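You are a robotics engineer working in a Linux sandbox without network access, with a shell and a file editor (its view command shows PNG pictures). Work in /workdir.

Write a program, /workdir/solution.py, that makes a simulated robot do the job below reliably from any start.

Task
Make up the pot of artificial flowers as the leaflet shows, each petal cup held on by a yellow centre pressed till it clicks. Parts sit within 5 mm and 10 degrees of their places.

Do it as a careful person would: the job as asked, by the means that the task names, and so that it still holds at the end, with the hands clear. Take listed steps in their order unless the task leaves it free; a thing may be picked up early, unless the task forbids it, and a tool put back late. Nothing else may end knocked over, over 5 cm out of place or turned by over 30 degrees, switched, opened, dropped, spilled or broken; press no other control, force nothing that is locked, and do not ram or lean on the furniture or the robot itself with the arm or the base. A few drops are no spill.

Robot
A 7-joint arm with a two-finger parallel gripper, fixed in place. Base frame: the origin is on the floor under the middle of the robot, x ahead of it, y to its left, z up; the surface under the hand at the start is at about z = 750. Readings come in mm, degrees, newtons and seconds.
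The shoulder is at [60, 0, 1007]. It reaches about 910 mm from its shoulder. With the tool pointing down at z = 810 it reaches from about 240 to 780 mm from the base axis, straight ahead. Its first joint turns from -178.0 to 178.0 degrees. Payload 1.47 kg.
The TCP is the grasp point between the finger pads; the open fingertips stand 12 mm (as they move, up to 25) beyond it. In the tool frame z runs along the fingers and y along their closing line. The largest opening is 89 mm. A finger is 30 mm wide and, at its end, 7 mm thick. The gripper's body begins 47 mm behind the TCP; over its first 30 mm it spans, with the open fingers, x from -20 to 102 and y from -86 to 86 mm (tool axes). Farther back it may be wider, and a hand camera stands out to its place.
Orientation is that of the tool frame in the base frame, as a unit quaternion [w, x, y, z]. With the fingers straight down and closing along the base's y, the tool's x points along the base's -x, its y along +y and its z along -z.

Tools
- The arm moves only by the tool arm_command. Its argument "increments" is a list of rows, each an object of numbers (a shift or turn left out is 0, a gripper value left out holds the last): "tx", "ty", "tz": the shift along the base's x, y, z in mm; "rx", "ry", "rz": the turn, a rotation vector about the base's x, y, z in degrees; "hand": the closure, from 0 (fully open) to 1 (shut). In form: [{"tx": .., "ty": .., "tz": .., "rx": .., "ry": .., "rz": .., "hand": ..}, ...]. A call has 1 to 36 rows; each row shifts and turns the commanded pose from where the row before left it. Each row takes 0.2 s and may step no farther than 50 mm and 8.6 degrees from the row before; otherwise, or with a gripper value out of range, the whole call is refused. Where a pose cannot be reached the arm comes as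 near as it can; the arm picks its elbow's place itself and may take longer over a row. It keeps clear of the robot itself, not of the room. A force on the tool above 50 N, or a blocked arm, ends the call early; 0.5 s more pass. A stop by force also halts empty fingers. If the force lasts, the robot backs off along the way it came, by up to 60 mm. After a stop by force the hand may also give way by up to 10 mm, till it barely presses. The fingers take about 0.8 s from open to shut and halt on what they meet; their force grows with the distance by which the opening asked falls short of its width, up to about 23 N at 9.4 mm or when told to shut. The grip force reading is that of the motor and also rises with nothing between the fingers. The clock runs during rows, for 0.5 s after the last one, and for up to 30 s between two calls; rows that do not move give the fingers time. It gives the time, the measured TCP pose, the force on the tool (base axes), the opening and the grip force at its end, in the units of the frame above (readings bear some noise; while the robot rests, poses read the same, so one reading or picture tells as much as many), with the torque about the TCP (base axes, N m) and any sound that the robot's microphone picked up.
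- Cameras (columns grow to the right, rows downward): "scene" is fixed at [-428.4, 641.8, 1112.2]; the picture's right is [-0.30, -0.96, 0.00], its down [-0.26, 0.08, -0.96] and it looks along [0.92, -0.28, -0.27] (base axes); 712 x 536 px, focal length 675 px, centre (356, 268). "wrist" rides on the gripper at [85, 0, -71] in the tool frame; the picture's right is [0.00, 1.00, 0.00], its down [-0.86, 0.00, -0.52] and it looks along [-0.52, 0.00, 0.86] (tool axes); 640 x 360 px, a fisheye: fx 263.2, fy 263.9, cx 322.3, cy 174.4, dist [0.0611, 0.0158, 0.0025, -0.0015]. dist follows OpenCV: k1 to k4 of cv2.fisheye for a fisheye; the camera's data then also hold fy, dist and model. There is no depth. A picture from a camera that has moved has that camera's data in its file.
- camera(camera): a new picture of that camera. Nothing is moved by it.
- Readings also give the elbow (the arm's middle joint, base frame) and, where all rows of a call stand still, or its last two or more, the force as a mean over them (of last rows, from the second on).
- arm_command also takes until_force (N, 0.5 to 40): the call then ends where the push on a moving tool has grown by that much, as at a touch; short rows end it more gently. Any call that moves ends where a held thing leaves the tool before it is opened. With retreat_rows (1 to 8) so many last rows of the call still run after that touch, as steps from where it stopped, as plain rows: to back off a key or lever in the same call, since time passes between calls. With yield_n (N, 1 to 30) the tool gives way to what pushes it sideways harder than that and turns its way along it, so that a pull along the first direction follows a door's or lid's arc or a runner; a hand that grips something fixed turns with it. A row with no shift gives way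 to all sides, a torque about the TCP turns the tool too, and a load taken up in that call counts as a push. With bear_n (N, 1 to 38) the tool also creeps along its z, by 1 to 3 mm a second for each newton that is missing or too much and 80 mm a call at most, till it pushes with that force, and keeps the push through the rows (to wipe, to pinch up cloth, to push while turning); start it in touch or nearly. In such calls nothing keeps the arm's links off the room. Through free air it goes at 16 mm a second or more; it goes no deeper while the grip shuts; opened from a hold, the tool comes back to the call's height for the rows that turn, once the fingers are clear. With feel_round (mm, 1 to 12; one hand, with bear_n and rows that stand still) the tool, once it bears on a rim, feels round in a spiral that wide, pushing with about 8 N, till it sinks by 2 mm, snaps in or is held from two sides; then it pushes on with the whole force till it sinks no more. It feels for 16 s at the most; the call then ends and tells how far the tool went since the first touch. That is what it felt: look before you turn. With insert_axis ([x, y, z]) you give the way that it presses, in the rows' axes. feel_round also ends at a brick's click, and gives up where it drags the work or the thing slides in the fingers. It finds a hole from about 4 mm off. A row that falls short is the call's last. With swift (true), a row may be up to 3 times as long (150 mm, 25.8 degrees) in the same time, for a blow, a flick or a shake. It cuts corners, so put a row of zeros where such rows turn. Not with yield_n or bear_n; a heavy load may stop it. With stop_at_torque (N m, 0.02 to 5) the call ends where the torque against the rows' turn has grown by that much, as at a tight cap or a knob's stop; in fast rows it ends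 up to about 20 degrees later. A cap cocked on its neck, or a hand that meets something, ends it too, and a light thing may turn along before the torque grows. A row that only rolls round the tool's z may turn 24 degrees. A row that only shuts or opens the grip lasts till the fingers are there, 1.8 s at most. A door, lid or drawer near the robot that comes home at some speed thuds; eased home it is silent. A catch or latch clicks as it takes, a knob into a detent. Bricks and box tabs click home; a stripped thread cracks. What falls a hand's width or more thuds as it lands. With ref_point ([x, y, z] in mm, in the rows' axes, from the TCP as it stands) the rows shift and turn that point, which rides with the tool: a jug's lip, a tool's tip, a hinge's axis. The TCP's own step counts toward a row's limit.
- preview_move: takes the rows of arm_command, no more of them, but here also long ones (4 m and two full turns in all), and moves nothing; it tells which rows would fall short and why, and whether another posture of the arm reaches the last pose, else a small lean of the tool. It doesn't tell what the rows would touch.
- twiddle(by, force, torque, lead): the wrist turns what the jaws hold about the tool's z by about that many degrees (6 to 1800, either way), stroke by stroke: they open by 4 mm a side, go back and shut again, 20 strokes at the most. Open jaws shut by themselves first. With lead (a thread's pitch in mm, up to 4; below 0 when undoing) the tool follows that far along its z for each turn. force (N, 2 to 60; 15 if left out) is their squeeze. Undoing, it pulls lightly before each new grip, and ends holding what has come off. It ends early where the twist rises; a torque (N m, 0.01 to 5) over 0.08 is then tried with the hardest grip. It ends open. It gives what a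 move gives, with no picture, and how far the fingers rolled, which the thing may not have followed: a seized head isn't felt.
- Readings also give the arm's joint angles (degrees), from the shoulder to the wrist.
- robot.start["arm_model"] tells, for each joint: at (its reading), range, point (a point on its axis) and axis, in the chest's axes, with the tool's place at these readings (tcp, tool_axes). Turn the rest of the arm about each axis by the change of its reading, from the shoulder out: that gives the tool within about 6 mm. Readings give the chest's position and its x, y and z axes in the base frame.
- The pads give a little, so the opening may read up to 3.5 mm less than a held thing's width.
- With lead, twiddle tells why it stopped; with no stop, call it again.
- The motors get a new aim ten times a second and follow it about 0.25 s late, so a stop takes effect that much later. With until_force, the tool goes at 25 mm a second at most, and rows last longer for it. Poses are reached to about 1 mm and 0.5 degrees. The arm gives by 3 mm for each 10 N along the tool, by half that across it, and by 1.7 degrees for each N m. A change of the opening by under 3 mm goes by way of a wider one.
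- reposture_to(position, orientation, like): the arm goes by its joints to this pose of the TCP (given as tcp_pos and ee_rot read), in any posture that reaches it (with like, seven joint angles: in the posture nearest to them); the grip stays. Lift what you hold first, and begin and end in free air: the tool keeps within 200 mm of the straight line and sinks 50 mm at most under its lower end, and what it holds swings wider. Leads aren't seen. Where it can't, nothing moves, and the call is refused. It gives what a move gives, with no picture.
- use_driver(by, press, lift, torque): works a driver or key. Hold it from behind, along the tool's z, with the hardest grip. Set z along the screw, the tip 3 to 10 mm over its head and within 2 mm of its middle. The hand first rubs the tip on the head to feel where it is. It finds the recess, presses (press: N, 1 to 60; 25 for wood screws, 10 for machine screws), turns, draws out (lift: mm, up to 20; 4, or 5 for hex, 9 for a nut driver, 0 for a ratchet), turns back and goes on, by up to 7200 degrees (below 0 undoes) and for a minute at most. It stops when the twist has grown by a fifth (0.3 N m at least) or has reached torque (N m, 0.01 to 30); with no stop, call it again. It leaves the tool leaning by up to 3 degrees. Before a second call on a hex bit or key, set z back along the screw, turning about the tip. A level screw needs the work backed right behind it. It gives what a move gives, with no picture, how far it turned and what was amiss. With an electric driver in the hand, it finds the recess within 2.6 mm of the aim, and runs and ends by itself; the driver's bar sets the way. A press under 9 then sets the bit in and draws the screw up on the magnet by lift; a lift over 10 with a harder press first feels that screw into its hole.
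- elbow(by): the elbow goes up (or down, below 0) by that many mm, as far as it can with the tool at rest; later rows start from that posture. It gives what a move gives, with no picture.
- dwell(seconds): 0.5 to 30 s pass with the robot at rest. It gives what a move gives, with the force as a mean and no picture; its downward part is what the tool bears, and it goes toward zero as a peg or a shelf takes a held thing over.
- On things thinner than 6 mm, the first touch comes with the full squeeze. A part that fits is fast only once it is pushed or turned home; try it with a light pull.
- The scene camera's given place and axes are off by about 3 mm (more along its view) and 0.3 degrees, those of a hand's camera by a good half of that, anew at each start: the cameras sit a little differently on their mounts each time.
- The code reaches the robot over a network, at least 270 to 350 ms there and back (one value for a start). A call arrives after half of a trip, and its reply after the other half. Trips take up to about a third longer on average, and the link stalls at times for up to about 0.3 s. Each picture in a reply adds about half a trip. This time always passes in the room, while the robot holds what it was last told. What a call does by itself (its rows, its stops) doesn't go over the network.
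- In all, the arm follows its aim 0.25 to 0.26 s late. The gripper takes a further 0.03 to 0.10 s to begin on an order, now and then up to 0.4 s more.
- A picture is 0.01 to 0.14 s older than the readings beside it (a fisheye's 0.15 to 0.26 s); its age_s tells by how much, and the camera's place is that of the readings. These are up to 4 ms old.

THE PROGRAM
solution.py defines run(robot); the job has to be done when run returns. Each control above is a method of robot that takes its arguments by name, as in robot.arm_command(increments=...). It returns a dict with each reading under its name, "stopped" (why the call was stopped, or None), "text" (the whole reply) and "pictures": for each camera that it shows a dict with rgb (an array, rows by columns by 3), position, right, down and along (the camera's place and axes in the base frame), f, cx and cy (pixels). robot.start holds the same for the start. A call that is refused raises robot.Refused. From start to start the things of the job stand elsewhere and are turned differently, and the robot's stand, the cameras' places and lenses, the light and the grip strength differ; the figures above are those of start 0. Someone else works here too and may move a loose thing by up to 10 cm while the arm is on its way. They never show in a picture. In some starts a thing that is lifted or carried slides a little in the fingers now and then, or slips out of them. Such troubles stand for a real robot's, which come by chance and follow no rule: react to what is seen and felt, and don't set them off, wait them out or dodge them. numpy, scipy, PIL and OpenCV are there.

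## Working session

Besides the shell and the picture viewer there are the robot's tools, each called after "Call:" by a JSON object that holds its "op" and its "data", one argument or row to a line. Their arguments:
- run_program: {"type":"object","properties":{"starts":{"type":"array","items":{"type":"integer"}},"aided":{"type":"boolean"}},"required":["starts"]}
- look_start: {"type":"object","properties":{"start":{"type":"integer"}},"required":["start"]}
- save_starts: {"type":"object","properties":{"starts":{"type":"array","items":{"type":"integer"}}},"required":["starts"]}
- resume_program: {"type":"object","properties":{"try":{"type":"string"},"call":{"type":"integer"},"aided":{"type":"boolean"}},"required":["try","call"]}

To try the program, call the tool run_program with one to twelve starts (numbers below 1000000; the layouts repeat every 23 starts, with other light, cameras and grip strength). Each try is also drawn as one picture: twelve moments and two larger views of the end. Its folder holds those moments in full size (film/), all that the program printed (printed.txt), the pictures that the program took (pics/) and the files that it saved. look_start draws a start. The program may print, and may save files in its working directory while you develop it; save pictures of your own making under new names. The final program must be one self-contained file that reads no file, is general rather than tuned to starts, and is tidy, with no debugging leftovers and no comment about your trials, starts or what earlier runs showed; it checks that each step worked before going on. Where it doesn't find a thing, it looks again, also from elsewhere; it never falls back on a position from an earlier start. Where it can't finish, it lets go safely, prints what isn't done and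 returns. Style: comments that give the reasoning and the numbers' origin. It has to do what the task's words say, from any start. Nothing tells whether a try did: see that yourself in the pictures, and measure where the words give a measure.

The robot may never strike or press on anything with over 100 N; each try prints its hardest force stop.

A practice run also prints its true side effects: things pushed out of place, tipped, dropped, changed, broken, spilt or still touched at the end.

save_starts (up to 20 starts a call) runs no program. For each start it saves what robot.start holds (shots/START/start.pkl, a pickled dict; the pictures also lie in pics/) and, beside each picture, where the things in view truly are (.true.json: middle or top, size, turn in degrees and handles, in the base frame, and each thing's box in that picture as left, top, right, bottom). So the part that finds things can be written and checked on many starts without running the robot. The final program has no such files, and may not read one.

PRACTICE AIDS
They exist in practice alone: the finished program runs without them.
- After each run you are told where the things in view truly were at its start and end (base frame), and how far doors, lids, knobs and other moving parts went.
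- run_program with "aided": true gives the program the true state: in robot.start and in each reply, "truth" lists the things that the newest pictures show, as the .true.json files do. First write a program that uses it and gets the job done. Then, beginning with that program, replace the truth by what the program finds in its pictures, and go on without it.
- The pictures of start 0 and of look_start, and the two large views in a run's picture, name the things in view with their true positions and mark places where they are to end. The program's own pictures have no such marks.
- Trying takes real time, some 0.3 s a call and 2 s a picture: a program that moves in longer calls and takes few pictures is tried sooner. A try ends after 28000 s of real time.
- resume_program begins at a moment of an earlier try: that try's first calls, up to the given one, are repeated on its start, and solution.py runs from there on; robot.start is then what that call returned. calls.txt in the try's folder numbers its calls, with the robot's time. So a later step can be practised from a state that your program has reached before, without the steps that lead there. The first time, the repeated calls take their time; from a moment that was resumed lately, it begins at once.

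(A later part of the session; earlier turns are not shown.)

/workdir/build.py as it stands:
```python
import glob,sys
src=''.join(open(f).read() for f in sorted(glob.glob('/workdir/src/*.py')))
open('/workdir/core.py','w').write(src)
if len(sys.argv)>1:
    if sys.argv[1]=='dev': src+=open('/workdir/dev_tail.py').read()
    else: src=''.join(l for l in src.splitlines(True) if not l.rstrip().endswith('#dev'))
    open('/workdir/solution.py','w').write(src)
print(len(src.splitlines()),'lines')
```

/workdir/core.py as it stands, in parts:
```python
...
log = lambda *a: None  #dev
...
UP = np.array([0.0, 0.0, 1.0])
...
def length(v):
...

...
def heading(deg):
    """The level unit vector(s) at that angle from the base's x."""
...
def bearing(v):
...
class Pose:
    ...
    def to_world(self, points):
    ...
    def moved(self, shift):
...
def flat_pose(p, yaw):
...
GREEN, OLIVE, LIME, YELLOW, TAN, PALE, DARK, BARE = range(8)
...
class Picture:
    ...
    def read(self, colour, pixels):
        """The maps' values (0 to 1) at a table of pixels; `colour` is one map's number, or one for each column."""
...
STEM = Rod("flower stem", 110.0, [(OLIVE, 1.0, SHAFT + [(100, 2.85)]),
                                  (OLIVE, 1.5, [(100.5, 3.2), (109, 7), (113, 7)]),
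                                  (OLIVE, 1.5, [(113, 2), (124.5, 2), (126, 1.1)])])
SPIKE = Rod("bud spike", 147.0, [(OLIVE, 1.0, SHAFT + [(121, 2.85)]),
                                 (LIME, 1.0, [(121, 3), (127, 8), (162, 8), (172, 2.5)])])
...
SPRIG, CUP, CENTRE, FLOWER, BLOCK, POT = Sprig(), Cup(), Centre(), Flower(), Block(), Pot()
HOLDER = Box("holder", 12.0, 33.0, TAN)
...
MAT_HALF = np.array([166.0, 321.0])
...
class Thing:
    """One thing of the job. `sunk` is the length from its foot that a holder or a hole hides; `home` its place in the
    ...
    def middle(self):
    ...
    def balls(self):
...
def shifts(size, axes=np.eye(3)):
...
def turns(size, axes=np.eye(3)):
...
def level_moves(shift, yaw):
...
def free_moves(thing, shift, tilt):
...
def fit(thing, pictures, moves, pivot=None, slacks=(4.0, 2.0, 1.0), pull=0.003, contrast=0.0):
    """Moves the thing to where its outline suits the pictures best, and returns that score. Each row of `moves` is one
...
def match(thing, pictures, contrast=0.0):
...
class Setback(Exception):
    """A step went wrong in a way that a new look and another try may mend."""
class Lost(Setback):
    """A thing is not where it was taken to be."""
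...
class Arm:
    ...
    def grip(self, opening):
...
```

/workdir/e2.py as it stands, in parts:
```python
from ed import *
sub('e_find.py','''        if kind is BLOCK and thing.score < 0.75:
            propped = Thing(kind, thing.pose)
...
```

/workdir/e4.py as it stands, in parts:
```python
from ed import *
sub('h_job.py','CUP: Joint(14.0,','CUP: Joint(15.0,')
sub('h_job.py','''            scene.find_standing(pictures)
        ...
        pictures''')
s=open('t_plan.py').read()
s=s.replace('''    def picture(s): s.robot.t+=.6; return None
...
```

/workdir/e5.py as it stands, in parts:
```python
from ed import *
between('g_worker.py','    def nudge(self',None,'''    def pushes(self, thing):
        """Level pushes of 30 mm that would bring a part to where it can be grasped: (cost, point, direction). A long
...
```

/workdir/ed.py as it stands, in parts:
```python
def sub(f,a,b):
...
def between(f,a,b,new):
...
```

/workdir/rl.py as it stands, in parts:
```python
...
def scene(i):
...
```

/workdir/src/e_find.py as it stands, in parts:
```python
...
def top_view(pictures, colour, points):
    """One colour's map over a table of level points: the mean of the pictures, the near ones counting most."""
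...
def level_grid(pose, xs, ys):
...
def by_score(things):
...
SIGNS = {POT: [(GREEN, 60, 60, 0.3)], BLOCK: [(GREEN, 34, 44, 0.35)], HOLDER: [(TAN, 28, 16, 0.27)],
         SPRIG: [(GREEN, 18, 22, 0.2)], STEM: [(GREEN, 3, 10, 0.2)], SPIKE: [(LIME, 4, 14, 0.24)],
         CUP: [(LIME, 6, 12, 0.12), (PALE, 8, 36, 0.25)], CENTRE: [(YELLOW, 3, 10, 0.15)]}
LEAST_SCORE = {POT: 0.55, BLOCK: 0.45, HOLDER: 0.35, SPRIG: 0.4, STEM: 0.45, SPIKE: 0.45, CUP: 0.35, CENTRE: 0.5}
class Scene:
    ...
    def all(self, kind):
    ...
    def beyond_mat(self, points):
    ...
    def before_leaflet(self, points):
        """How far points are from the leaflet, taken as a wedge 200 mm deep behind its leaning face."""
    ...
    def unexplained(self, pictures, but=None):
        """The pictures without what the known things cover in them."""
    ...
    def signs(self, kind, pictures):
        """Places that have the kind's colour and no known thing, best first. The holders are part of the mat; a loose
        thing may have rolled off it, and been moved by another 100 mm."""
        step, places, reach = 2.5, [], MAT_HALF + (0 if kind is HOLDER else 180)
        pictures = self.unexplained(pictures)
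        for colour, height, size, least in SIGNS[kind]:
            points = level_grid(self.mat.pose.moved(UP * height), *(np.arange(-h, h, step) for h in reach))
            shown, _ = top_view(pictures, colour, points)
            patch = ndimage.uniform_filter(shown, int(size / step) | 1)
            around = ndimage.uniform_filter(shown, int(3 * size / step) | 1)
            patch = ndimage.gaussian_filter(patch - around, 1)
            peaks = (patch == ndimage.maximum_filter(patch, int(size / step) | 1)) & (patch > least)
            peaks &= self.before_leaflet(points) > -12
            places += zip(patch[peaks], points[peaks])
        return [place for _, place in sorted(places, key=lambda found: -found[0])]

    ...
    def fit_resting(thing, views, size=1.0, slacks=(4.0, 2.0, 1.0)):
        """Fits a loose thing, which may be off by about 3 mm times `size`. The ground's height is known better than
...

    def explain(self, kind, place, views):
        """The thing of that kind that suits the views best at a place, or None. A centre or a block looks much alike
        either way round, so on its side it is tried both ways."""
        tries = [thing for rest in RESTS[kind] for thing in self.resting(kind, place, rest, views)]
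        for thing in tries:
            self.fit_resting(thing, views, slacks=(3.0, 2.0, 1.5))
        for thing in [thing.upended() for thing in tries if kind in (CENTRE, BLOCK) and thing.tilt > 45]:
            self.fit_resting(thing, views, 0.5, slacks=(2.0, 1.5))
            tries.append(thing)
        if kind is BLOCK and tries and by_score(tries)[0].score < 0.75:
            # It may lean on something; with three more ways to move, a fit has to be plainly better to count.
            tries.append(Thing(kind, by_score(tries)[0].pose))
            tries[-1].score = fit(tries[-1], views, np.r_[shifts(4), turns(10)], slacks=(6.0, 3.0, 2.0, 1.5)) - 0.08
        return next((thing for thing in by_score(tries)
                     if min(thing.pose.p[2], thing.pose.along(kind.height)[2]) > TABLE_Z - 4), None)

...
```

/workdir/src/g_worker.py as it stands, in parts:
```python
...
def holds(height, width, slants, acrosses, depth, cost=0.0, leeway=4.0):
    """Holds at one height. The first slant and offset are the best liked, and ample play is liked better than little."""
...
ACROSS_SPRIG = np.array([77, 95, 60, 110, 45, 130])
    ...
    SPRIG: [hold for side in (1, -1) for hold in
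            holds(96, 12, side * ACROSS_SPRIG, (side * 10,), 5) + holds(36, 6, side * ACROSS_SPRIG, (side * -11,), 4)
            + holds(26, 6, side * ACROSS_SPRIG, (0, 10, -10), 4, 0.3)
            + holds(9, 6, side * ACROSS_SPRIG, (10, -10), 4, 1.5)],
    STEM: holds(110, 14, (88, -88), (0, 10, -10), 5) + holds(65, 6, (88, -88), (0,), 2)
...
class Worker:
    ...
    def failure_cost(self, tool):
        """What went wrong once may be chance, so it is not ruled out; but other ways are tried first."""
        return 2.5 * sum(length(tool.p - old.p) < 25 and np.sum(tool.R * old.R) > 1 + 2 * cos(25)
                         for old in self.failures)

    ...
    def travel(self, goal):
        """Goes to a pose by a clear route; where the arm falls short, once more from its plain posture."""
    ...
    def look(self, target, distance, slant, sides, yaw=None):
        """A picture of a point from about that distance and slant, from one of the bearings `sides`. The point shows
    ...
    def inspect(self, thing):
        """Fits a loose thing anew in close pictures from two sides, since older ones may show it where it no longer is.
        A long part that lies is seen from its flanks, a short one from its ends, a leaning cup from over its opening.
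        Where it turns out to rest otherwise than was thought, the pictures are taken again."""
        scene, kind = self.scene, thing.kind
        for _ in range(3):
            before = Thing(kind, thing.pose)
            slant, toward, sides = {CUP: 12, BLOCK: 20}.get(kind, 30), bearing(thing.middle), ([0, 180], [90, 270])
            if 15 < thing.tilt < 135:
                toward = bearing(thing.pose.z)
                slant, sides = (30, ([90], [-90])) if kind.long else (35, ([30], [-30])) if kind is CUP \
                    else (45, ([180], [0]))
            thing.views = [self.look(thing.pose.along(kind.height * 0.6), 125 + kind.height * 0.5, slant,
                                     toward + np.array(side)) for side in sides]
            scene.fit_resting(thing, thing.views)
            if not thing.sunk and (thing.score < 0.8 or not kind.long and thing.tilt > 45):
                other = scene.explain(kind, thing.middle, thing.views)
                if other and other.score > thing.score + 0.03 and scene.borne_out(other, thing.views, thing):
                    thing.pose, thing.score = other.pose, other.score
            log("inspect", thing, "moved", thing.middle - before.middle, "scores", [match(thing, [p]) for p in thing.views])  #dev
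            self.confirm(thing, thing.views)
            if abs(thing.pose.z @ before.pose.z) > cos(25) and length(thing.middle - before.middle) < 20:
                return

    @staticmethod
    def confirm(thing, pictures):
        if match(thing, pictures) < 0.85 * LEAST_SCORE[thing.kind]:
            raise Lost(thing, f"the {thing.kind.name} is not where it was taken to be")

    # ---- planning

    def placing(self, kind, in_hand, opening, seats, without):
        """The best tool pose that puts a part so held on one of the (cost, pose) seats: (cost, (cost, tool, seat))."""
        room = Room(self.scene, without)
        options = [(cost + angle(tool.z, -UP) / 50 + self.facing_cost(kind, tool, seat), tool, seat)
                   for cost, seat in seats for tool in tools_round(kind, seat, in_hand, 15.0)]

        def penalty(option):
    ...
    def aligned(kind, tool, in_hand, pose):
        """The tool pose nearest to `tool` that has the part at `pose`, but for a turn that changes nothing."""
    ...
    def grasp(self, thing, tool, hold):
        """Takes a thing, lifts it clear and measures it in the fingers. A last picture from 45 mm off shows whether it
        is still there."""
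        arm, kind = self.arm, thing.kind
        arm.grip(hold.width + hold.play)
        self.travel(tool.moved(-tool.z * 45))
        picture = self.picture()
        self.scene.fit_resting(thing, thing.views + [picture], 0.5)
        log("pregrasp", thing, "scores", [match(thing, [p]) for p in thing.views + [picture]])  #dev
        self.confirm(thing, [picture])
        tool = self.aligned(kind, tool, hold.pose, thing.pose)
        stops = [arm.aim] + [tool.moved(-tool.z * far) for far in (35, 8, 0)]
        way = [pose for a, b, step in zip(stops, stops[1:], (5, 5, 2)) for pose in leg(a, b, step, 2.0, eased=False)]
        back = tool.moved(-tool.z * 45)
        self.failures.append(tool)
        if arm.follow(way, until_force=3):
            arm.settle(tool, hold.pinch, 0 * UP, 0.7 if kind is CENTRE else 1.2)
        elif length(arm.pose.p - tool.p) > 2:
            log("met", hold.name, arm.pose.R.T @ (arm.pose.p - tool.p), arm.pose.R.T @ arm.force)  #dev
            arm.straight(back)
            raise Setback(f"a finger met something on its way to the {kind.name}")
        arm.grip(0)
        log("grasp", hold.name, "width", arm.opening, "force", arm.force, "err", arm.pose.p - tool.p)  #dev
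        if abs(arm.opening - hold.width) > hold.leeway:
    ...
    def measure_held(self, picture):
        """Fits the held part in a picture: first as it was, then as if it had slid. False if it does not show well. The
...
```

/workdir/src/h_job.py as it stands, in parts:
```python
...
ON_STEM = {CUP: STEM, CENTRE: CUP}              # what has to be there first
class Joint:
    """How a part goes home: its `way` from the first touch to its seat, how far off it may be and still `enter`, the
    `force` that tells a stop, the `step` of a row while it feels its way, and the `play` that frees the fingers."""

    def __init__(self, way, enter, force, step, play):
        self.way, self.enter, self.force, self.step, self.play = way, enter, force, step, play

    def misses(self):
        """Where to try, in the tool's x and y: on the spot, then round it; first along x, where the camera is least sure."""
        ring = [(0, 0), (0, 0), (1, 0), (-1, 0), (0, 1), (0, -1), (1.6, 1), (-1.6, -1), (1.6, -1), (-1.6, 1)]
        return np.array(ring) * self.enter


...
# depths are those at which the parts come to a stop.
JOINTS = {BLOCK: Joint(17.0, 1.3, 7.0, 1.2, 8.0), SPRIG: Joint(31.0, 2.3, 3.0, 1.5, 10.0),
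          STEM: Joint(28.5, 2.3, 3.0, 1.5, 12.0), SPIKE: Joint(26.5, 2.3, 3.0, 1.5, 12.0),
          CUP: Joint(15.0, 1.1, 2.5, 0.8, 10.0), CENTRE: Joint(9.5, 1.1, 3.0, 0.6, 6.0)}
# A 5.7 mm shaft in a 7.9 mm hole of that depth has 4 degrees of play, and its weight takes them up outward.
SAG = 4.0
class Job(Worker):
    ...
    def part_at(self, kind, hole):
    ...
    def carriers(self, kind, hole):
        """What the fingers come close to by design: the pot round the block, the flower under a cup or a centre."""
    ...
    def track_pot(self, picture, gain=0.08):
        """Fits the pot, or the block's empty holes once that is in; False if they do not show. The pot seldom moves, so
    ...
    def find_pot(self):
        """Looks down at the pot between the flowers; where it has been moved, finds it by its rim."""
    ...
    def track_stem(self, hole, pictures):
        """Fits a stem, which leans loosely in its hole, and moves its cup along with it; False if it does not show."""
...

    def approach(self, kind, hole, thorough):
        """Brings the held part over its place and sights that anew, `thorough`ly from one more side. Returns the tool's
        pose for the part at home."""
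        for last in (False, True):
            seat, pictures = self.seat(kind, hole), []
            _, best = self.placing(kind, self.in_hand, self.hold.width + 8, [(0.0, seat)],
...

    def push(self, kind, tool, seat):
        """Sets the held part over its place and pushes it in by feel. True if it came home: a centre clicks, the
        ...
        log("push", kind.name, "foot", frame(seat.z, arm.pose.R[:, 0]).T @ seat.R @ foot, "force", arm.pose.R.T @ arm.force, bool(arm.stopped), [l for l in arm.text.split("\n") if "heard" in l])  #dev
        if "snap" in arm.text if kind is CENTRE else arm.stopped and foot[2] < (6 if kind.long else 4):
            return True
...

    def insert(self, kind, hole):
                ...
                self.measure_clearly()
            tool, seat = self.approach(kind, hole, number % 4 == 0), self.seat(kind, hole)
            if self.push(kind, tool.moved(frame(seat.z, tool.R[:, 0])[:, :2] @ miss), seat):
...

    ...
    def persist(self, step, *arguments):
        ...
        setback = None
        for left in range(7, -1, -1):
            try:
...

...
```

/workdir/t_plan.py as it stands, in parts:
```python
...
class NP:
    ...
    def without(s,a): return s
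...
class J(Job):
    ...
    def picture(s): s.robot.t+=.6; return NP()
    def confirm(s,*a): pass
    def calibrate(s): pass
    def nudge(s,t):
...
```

```bash
cd /workdir && cat > e7.py <<'EOF'
from ed import *
between('e_find.py','    @staticmethod\n    def fit_resting','    def explain','''    def fit_resting(self, thing, views, size=1.0, slacks=(4.0, 2.0, 1.0)):
        """Fits a loose thing, which may be off by about 3 mm times `size`. The ground's height is known better than
        pictures tell it, so a thing is taken to stand flat on it unless they plainly say otherwise."""
        kind = thing.kind
        if thing.sunk:
            moves = np.r_[shifts(2 * size, np.eye(3)[:2]), turns(0.5, np.eye(3)[:2]), shifts(0.5, UP)]
            return fit(thing, views, moves, contrast=0.5)
        if not kind.round:
            moves = np.r_[level_moves(3 * size, 4 * size), shifts(0.7 * size, UP)]
        elif kind is CENTRE:
            moves = np.r_[level_moves(3 * size, 10 * size * (thing.tilt > 45)), shifts(1.5 * size, UP)]
        else:
            moves = free_moves(thing, 3 * size, (8 if kind is CUP else 4) * size)
        fit(thing, views, moves, slacks=slacks)
        if not kind.long and thing.tilt < 20:
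            flats = [Thing(kind, flat_pose([*thing.middle[:2], ground], thing.pose.yaw))
                     for ground in np.unique(self.ground(thing.middle + heading([0, 90, 180, 270]) * 8))]
            for flat in flats:
                fit(flat, views, level_moves(1.5, 0.0 if kind.round else 0.7), slacks=slacks[-2:])
            if by_score(flats)[0].score > thing.score - 0.08:
                thing.pose = by_score(flats)[0].pose
        return thing.score

''')
sub('e_find.py','''        """Places that have the kind's colour and no known thing, best first. The holders are part of the mat; a loose
        thing may have rolled off it, and been moved by another 100 mm."""
        step, places, reach = 2.5, [], MAT_HALF + (0 if kind is HOLDER else 180)
        pictures = self.unexplained(pictures)
        for colour, height, size, least in SIGNS[kind]:
            points = level_grid(self.mat.pose.moved(UP * height), *(np.arange(-h, h, step) for h in reach))
            shown, _ = top_view(pictures, colour, points)
''','''        """Places that have the kind's colour and no known thing, best first. The holders are part of the mat; a loose
        thing may have rolled off it and been moved by another 100 mm, but then it has wood round it."""
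        step, places, reach = 2.5, [], MAT_HALF + (0 if kind is HOLDER else 180)
        grid = level_grid(self.mat.pose, *(np.arange(-h, h, step) for h in reach))
        bare, seen = top_view(pictures, BARE, grid)
        on_table = ndimage.uniform_filter(np.maximum(seen - bare, self.beyond_mat(grid) < 0), int(80 / step)) > 0.3
        pictures = self.unexplained(pictures)
        for colour, height, size, least in SIGNS[kind]:
            points = grid + UP * height
            shown, _ = top_view(pictures, colour, points)
''')
sub('e_find.py','peaks &= self.before_leaflet(points) > -12','peaks &= on_table & (self.before_leaflet(points) > -12)')
sub('g_worker.py','''            holds(96, 12, side * ACROSS_SPRIG, (side * 10,), 5) + holds(36, 6, side * ACROSS_SPRIG, (side * -11,), 4)
            + holds(26, 6, side * ACROSS_SPRIG, (0, 10, -10), 4, 0.3)
            + holds(9, 6, side * ACROSS_SPRIG, (10, -10), 4, 1.5)],''','''            holds(96, 12, side * ACROSS_SPRIG[:-1], (side * 10,), 5) + holds(36, 6, side * ACROSS_SPRIG, (side * -11,), 4)
            + holds(26, 6, side * ACROSS_SPRIG, (side * -10, 0), 4, 0.3) + holds(26, 6, side * ACROSS_SPRIG, (side * 10,), 4, 4.0)
            + holds(9, 6, side * ACROSS_SPRIG, (10, -10), 4, 1.5)],''')
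sub('g_worker.py','return 2.5 * sum(length(tool.p','return 4.0 * sum(length(tool.p')
sub('g_worker.py','{CUP: 12, BLOCK: 20}.get(kind, 30)','(30 if kind.long or kind is CENTRE else 20)')
sub('g_worker.py','''            self.confirm(thing, thing.views)
''','''            if not self.shows(thing, thing.views):
                raise Lost(thing, f"the {kind.name} is not where it was taken to be")
''')
between('g_worker.py','    @staticmethod\n    def confirm','    # ---- planning','''    @staticmethod
    def shows(thing, pictures):
        return match(thing, pictures) > 0.85 * LEAST_SCORE[thing.kind]

''')
between('g_worker.py','''        """Takes a thing, lifts it clear''','        tool = self.aligned(kind, tool, hold.pose','''        """Takes a thing, lifts it clear and measures it in the fingers. A last picture from 45 mm off shows whether it
        is still there; that view may be a poor one, so in doubt it is inspected once more."""
        arm, kind = self.arm, thing.kind
        arm.grip(hold.width + hold.play)
        self.travel(tool.moved(-tool.z * 45))
        picture, planned = self.picture(), thing.middle
        log("pregrasp", thing, "scores", [match(thing, [p]) for p in thing.views + [picture]])  #dev
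        if self.shows(thing, [picture]):
            self.scene.fit_resting(thing, thing.views + [picture], 0.5)
        else:
            self.inspect(thing)
            if length(thing.middle - planned) > 5:
                raise Setback(f"the {kind.name} has moved")
            self.travel(tool.moved(-tool.z * 45))
''')
between('h_job.py','    def approach(self','    def push(self','''    def sight(self, kind, hole, tool):
        """Pictures of the stem that a held part is to go on; once the part is over it, it hides the pin. From over the
        pot's middle a bare head shows against the plain mat."""
        seat = self.seat(kind, hole)
        if kind is CUP:
            return [self.look(seat.p, 150, 18, [bearing(seat.z) + side]) for side in (130, -130)]
        return [self.look(seat.p, 150, 25, bearing(tool.R[:, 0]) + np.array([80, -80]))]

    def approach(self, kind, hole):
        """Brings the held part over its place and sights that anew. Returns the tool's pose for the part at home."""
        for last in (False, True):
            seat = self.seat(kind, hole)
            _, best = self.placing(kind, self.in_hand, self.hold.width + 8, [(0.0, seat)],
                                   [self.held, *self.carriers(kind, hole)])
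            if best is None:
                raise Setback(f"the {kind.name} cannot be put in as it is held")
            tool = best[1]
            pictures = self.sight(kind, hole, tool) if kind in ON_STEM else []
            if kind is BLOCK:
                self.track_pot(self.look(self.scene.all(POT)[0].middle, 200, 5, [bearing(tool.R[:, 0])]), 0.0)
            self.travel(tool.moved(seat.z * (JOINTS[kind].way + (30 if kind in ON_STEM else 16))))
            pictures.append(self.picture())
            if not kind.long:
                self.measure_held(pictures[-1])
                held = self.in_hand.to_world(kind.balls[:, :3])
                pictures = [picture.without([picture.tool.to_world(held)]) for picture in pictures]
            if self.track_stem(hole, pictures) if kind in ON_STEM else self.track_pot(pictures[-1]) or last:
                return self.aligned(kind, tool, self.in_hand, self.seat(kind, hole))
            if not last:
                self.find_pot()
        raise Lost(self.part_at(ON_STEM[kind], hole), f"the {ON_STEM[kind].name} is not in its place")

''')
sub('h_job.py','self.approach(kind, hole, number % 4 == 0)','self.approach(kind, hole)')
sub('h_job.py','foot[2] < (6 if kind.long else 4):','foot[2] < joint.short:')
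sub('h_job.py','''    """How a part goes home: its `way` from the first touch to its seat, how far off it may be and still `enter`, the
    `force` that tells a stop, the `step` of a row while it feels its way, and the `play` that frees the fingers."""

    def __init__(self, way, enter, force, step, play):
        self.way, self.enter, self.force, self.step, self.play = way, enter, force, step, play
''','''    """How a part goes home: its `way` from the first touch to its seat, how far `short` of that a stop may seem to be,
    how far off it may be and still `enter`, the `force` that tells a stop, the `step` of a row while it feels its way,
    and the `play` that frees the fingers."""

    def __init__(self, way, short, enter, force, step, play):
        self.way, self.short, self.enter, self.force, self.step, self.play = way, short, enter, force, step, play
''')
between('h_job.py','JOINTS = {','# A 5.7 mm','''JOINTS = {BLOCK: Joint(17.0, 4.0, 1.3, 7.0, 1.2, 8.0), SPRIG: Joint(31.0, 6.0, 2.3, 3.0, 1.5, 10.0),
          STEM: Joint(28.5, 6.0, 2.3, 3.0, 1.5, 12.0), SPIKE: Joint(26.5, 6.0, 2.3, 3.0, 1.5, 12.0),
          CUP: Joint(15.0, 8.0, 1.1, 2.5, 0.8, 10.0), CENTRE: Joint(9.5, None, 1.1, 3.0, 0.6, 6.0)}
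''')
sub('h_job.py','for left in range(7, -1, -1):','for left in range(9, -1, -1):')
s=open('t_plan.py').read().replace("    def confirm(s,*a): pass\n","    def shows(s,*a): return True\n"); open('t_plan.py','w').write(s)
EOF
python e7.py && python build.py && (python t_plan.py 8 17 9 > v/f1.txt 2>&1 & python t_find.py 2 14 20 22 11 10 > v/f2.txt 2>&1; wait; cat v/f1.txt v/f2.txt | cut -c1-420); cp v/old/scene*.pkl v/; ./lg.sh 024_start22 "PRINT" 3 4 | cut -c1-150; ./lg.sh 024_start18 "left the" 3 5 | cut -c1-150;  ./lg.sh 024_start13 "left the" 3 5 | cut -c1-150; grep -h "search <cup" -B3 runs/024_start1[12]/log.txt | grep "insp\|search\|preg" | cut -c1-130
```

```text
2080 lines
8 cpu 80 robot 1028 |blo 0.1 |spr 3.2 (96, 55, 9) |spr 3.6 (96, 45, 9) |spr inf SHIFT1.4/16 (36, 77, -11) ->t78 1.1 |spr inf SHIFTinf/16 nudge(np.float64(6.354788450902163), array([-31.17555389,  19.47792152,  57.85419396]), array([ 0.57324688, -0.8193827 , -0.        ]), np.float64(20.00000000031483), np.float64(4.554536792114833)) NUDGED inf SHIFT3.9/16 (96, 110, 10) R14/5 ->t78 1.2 |ste 1.0 |ste 0.7 |ste 0.6 |ste 
17 cpu 30 robot 964 |blo 0.3 |spr 2.1 |spr 2.3 (96, 65, 9) |spr 2.5 (96, 55, 9) |spr inf SHIFT4.0/16 (36, 77, -11) ->t78 1.3 |ste 0.7 |ste 0.6 R14/7 |ste 0.6 |ste 0.7 |cup 2.8 (17, -10, 0) |cup 3.0 (17, -10, 0) |cup 0.7 |cup 0.7 |cen 2.0 |cen 1.9 (20, 15, 8) |cen 1.5 |cen inf SHIFT4.2/24 (20, 28, -11.5) ->t0 1.5 |spi 0.0
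9 cpu 83 robot 979 |blo 0.1 |spr 0.7 R14/5 |spr 1.6 |spr inf SHIFT1.5/16 (26, 77, -10) ->t78 1.1 |spr inf SHIFTinf/16 nudge(np.float64(5.552493755177927), array([-33.61664498,  15.72089359,  57.65706862]), array([ 0.73758674, -0.6752524 , -0.        ]), np.float64(20.00000000031483), np.float64(4.9287232406386075)) NUDGED inf SHIFT6.0/16 (36, 77, -11) R14/6 ->t78 1.1 |ste 1.0 |ste 0.6 |ste 0.6 |ste 0.7 |cup 1.9 |cup 
2 10s mat 0.95/0.78 lf 0.85 (239,-65,1) H9:0.73 |pot 94(d3) |blo 95 |spr 91(d4) 85(d4) 83(d4) 81(d4) |cup 74 60(d6) 58 |cen 97 97 92(d3) 89 |ste 52(d3) 53(d3) 62(d4) 54(d4) |spi 62
14 10s mat 0.91/0.70 lf 0.86 (225,-69,9) H9:0.67 |pot 97(d4) |blo 93(d3) |spr 90(d3) 89(d5) 83(d3) 81(d4) |cup 71(d3) 66(d5)(t11/0) 66(d3) 57(d4)(t7/17) |cen 98 97 97 74(d3) |ste 73 69(d3) 78 53(d3) |spi 69
20 10s mat 0.73/0.63 lf 0.89 (212,30,1) H9:0.50 |pot 95(d3) |blo 95(d3) |spr 92(d6) 88(d5) 80(d5) 71(d4) |cup 75(d5) 74(d6) 64 57 |cen 97(d3) 96 96 95 |ste 59 45 54 44 |spi 68
22 11s mat 0.96/0.81 lf 0.88 (208,-53,-2) H9:0.74 |pot 93 |blo 93 |spr 93(d3) 86(d3) 86(d3) 82(d4) |cup 68(d4)(t7/0) 68 63(d3) 58 |cen 95 94 89 82L |ste 50 52 53 52 |spi 64
11 11s mat 0.86/0.85 lf 0.94 (217,-8,-1) H9:0.56 |pot 96 |blo 97 |spr 93 89 82 67 |cup 70(d3) 67(d4)(t0/18) 65(d3) 50(d4) |cen 98 98 97 94 |ste 68 76(d3) 47 36 |spi 60
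10 11s mat 0.81/0.78 lf 0.89 (245,67,0) H9:0.59 |pot 93 |blo 93 |spr 87(d6)(t69/76) 86 81 53 |cup 71 71 64 52(d4)(t12/27) |cen 97 96 95 93 |ste 58 41 64 27 |spi 62
c230 p69 inspect <stem [588.8 205.3 823.9] t1.9 b-175 s0.62> moved [0.1 -0.3 -1.2] scores (0.63 0.46)
c230 p69 fetch <stem [588.8 205.3 823.9] t1.9 b-175 s0.62> cost 0.71 0.50 (0.18 0.17)
c233 p70 pregrasp <stem [587.8 205.0 823.2] t1.1 b-176 s0.60> scores (0.63 0.45 0.36)
c233 p70 PRINT Setback: the flower stem is not where it was taken to be.
c261 p81 search <stem [585.5 205.7 825.0] t1.2 b-3 s0.57>
c261 p81 stock
c474 p135 pregrasp <centre [473.0 161.7 770.5] t0.0 b0 s0.97> scores (0.96 0.97 0.97)
c477 p135 grasp (20 -15 -8 3.50 14) width 12.10 force [-0.1 0.5 0.3] err [0.1 -0.3 -0.4]
c479 p136 held <centre [473.3 161.5 796.3] t0.4 b-2 s0.85> foot [-0.2 0.2 -0.2] turn 0.18 (0.85 0.83) shows 0.85
c480 p136    >> (stopped in row 10: the held thing left the tool; the commanded pose is now the measured one)
c480 p136 PRINT Setback: it slipped out of the fingers.
c488 p139 search <centre [484.3 207.6 770.5] t0.0 b0 s0.94>
c488 p139 stock
c488 p139 == flower centre (0 -1)
c492 p141 inspect <centre [483.8 207.8 770.5] t0.0 b0 s0.94> moved [-0.5 0.1 0.0] scores (0.93 0.96)
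c69 p24 fetch <sprig [171.5 526.2 772.7] t76.0 b-35 s0.97> cost 2.53 0.30 (1.89 7.46 11.54 2.31)
c72 p25 pregrasp <sprig [171.7 526.2 772.7] t75.9 b-35 s0.97> scores (0.97 0.99 0.97)
c75 p25 grasp (96 55 9 6 8) width 11.60 force [-0.4 -1.0 1.5] err [0.1 -0.1 0.4]
c77 p25    >> (stopped in row 3: the held thing left the tool; the commanded pose is now the measured one)
c77 p25 PRINT Setback: it slipped out of the fingers.
c84 p28 search <sprig [220.7 485.8 791.4] t129.1 b-106 s0.84>
c84 p28 stock
c84 p28 == leaf sprig (1 1)
c302 p86 pregrasp <cup [434.0 259.1 772.7] t15.1 b-88 s0.31> scores (0.36 0.35 0.23)
c309 p89 search <cup [436.6 257.7 770.0] t0.0 b0 s0.52>
c326 p86 inspect <cup [315.5 238.7 770.0] t0.0 b0 s0.02> moved [1.9 0.9 0.0] scores (0.01 0.03)
c334 p89 search <cup [337.8 297.6 770.0] t0.0 b0 s0.66>
```

```bash
cd /workdir && python build.py dev && python build.py && wc -l src/*.py dev_tail.py solution.py && cat dev_tail.py
```

```text
2133 lines
2080 lines
   133 src/a_geom.py
   133 src/b_picture.py
   342 src/c_parts.py
    94 src/d_fit.py
   213 src/e_find.py
   224 src/f_arm.py
   522 src/g_worker.py
   419 src/h_job.py
    53 dev_tail.py
  2133 solution.py
  4266 total


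# ---- dev only
import pickle,time,traceback,os
_L=open('log.txt','w'); _N=[0]; _META=[]; _J=[None]
def _f(x):
    if isinstance(x,Thing): return '<%s %s t%.1f b%.0f s%.2f>'%(x.kind.name.split()[-1],_f(x.pose.along(x.kind.height/2)),x.tilt,bearing(x.pose.z) if x.kind.round else x.pose.yaw,x.score)
    if isinstance(x,(float,np.floating)): return '%.2f'%x
    if isinstance(x,np.ndarray): return '['+' '.join('%.1f'%v if x.size<4 else '%.2f'%v for v in x.ravel())+']'
    if isinstance(x,(list,tuple)): return '('+' '.join(map(_f,x))+')'
    return str(x)
def log(*a): _L.write('c%d p%d '%(_N[0],len(_META)-1)+' '.join(map(_f,a))+'\n'); _L.flush()
_print=print
def print(*a): log('PRINT',*a); _print(*a)
class _R:
    def __init__(s,r): s.r=r; s.start=r.start; s.Refused=r.Refused; s.truth=None
    def drop(s,k):
        j=_J[0]; rows=k['increments']
        if 'truth' not in s.start or not j or not j.arm.holding or 'until_force' in k or len(rows)<8: return None
        if not hasattr(s,'todo'):
            s.rng=np.random.default_rng(int(s.start['pictures']['wrist']['rgb'].sum())); s.todo=list(_DROP)
        if j.held.kind.name not in s.todo or length(np.sum([[r['tx'],r['ty']] for r in rows],0))<60: return None
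        s.todo.remove(j.held.kind.name); cut=int(len(rows)*s.rng.uniform(.15,.7))
        rows=rows[:cut+2]; rows[cut]['hand']=max(0,1-(j.arm.opening+12)/88.9)
        s.r.arm_command(increments=rows); o=dict(s.r.arm_command(increments=[{'hand':1.0}])); _N[0]+=2
        log('INJECT',j.held.kind.name,cut,np.array(o['tcp_pos']),o['width']); o['stopped']='the held thing left the tool'; return o
    def __getattr__(s,n):
        def f(**k):
            o=s.drop(k) if n=='arm_command' else None
            if o: return o
            o=getattr(s.r,n)(**k); _N[0]+=1
            if n=='camera': s.truth=o.get('truth'); s.last=o['pictures'][k['camera']]
            ex=[l for l in o['text'].split('\n') if l and not l.startswith(('clock','tcp_pos','ee_rot','wrist_force','moment','width','grasp_force','joint','elbow','chest','mean force'))] if n!='camera' else []
            if ex and not ('until_force' in k and len(ex)==1 and o['stopped'] and 'left' not in ex[0]): log('   >>',ex)
            return o
        return f
_DROP=['stem block','leaf sprig','flower stem','petal cup','flower centre','bud spike']
_pic=Worker.picture
def _picture(s):
    _J[0]=s
    p=_pic(s); d={k:v for k,v in s.robot.last.items() if k!='rgb'}
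    d.update(joints=s.arm.joints,elbow=s.arm.elbow,held=s.held.kind.name if s.held else None,ih=(s.in_hand.p,s.in_hand.R,s.hold.height) if s.held else None,call=_N[0],tcp=p.tool.p,R=p.tool.R,w=s.arm.opening,white=s.white,mount=(s.mount.p,s.mount.R),truth=s.robot.truth,png=cv2.imencode('.png',p.rgb)[1],
        things=[(t.kind.name,)+((lambda q:(q.p,q.R))(p.tool*s.in_hand if t is s.held else t.pose))+(t.sunk,t.home) for t in (s.scene.things if s.scene else [])])
    _META.append(1)
    with open('shots.pkl','ab') as f: pickle.dump(d,f)
    return p
Worker.picture=_picture
_run=run
def run(robot):
    t0=time.time()
    try: _run(_R(robot))
    except Exception: log(traceback.format_exc()); raise
    finally: log('END cpu %.0f real %.0f'%(time.process_time(),time.time()-t0))
```

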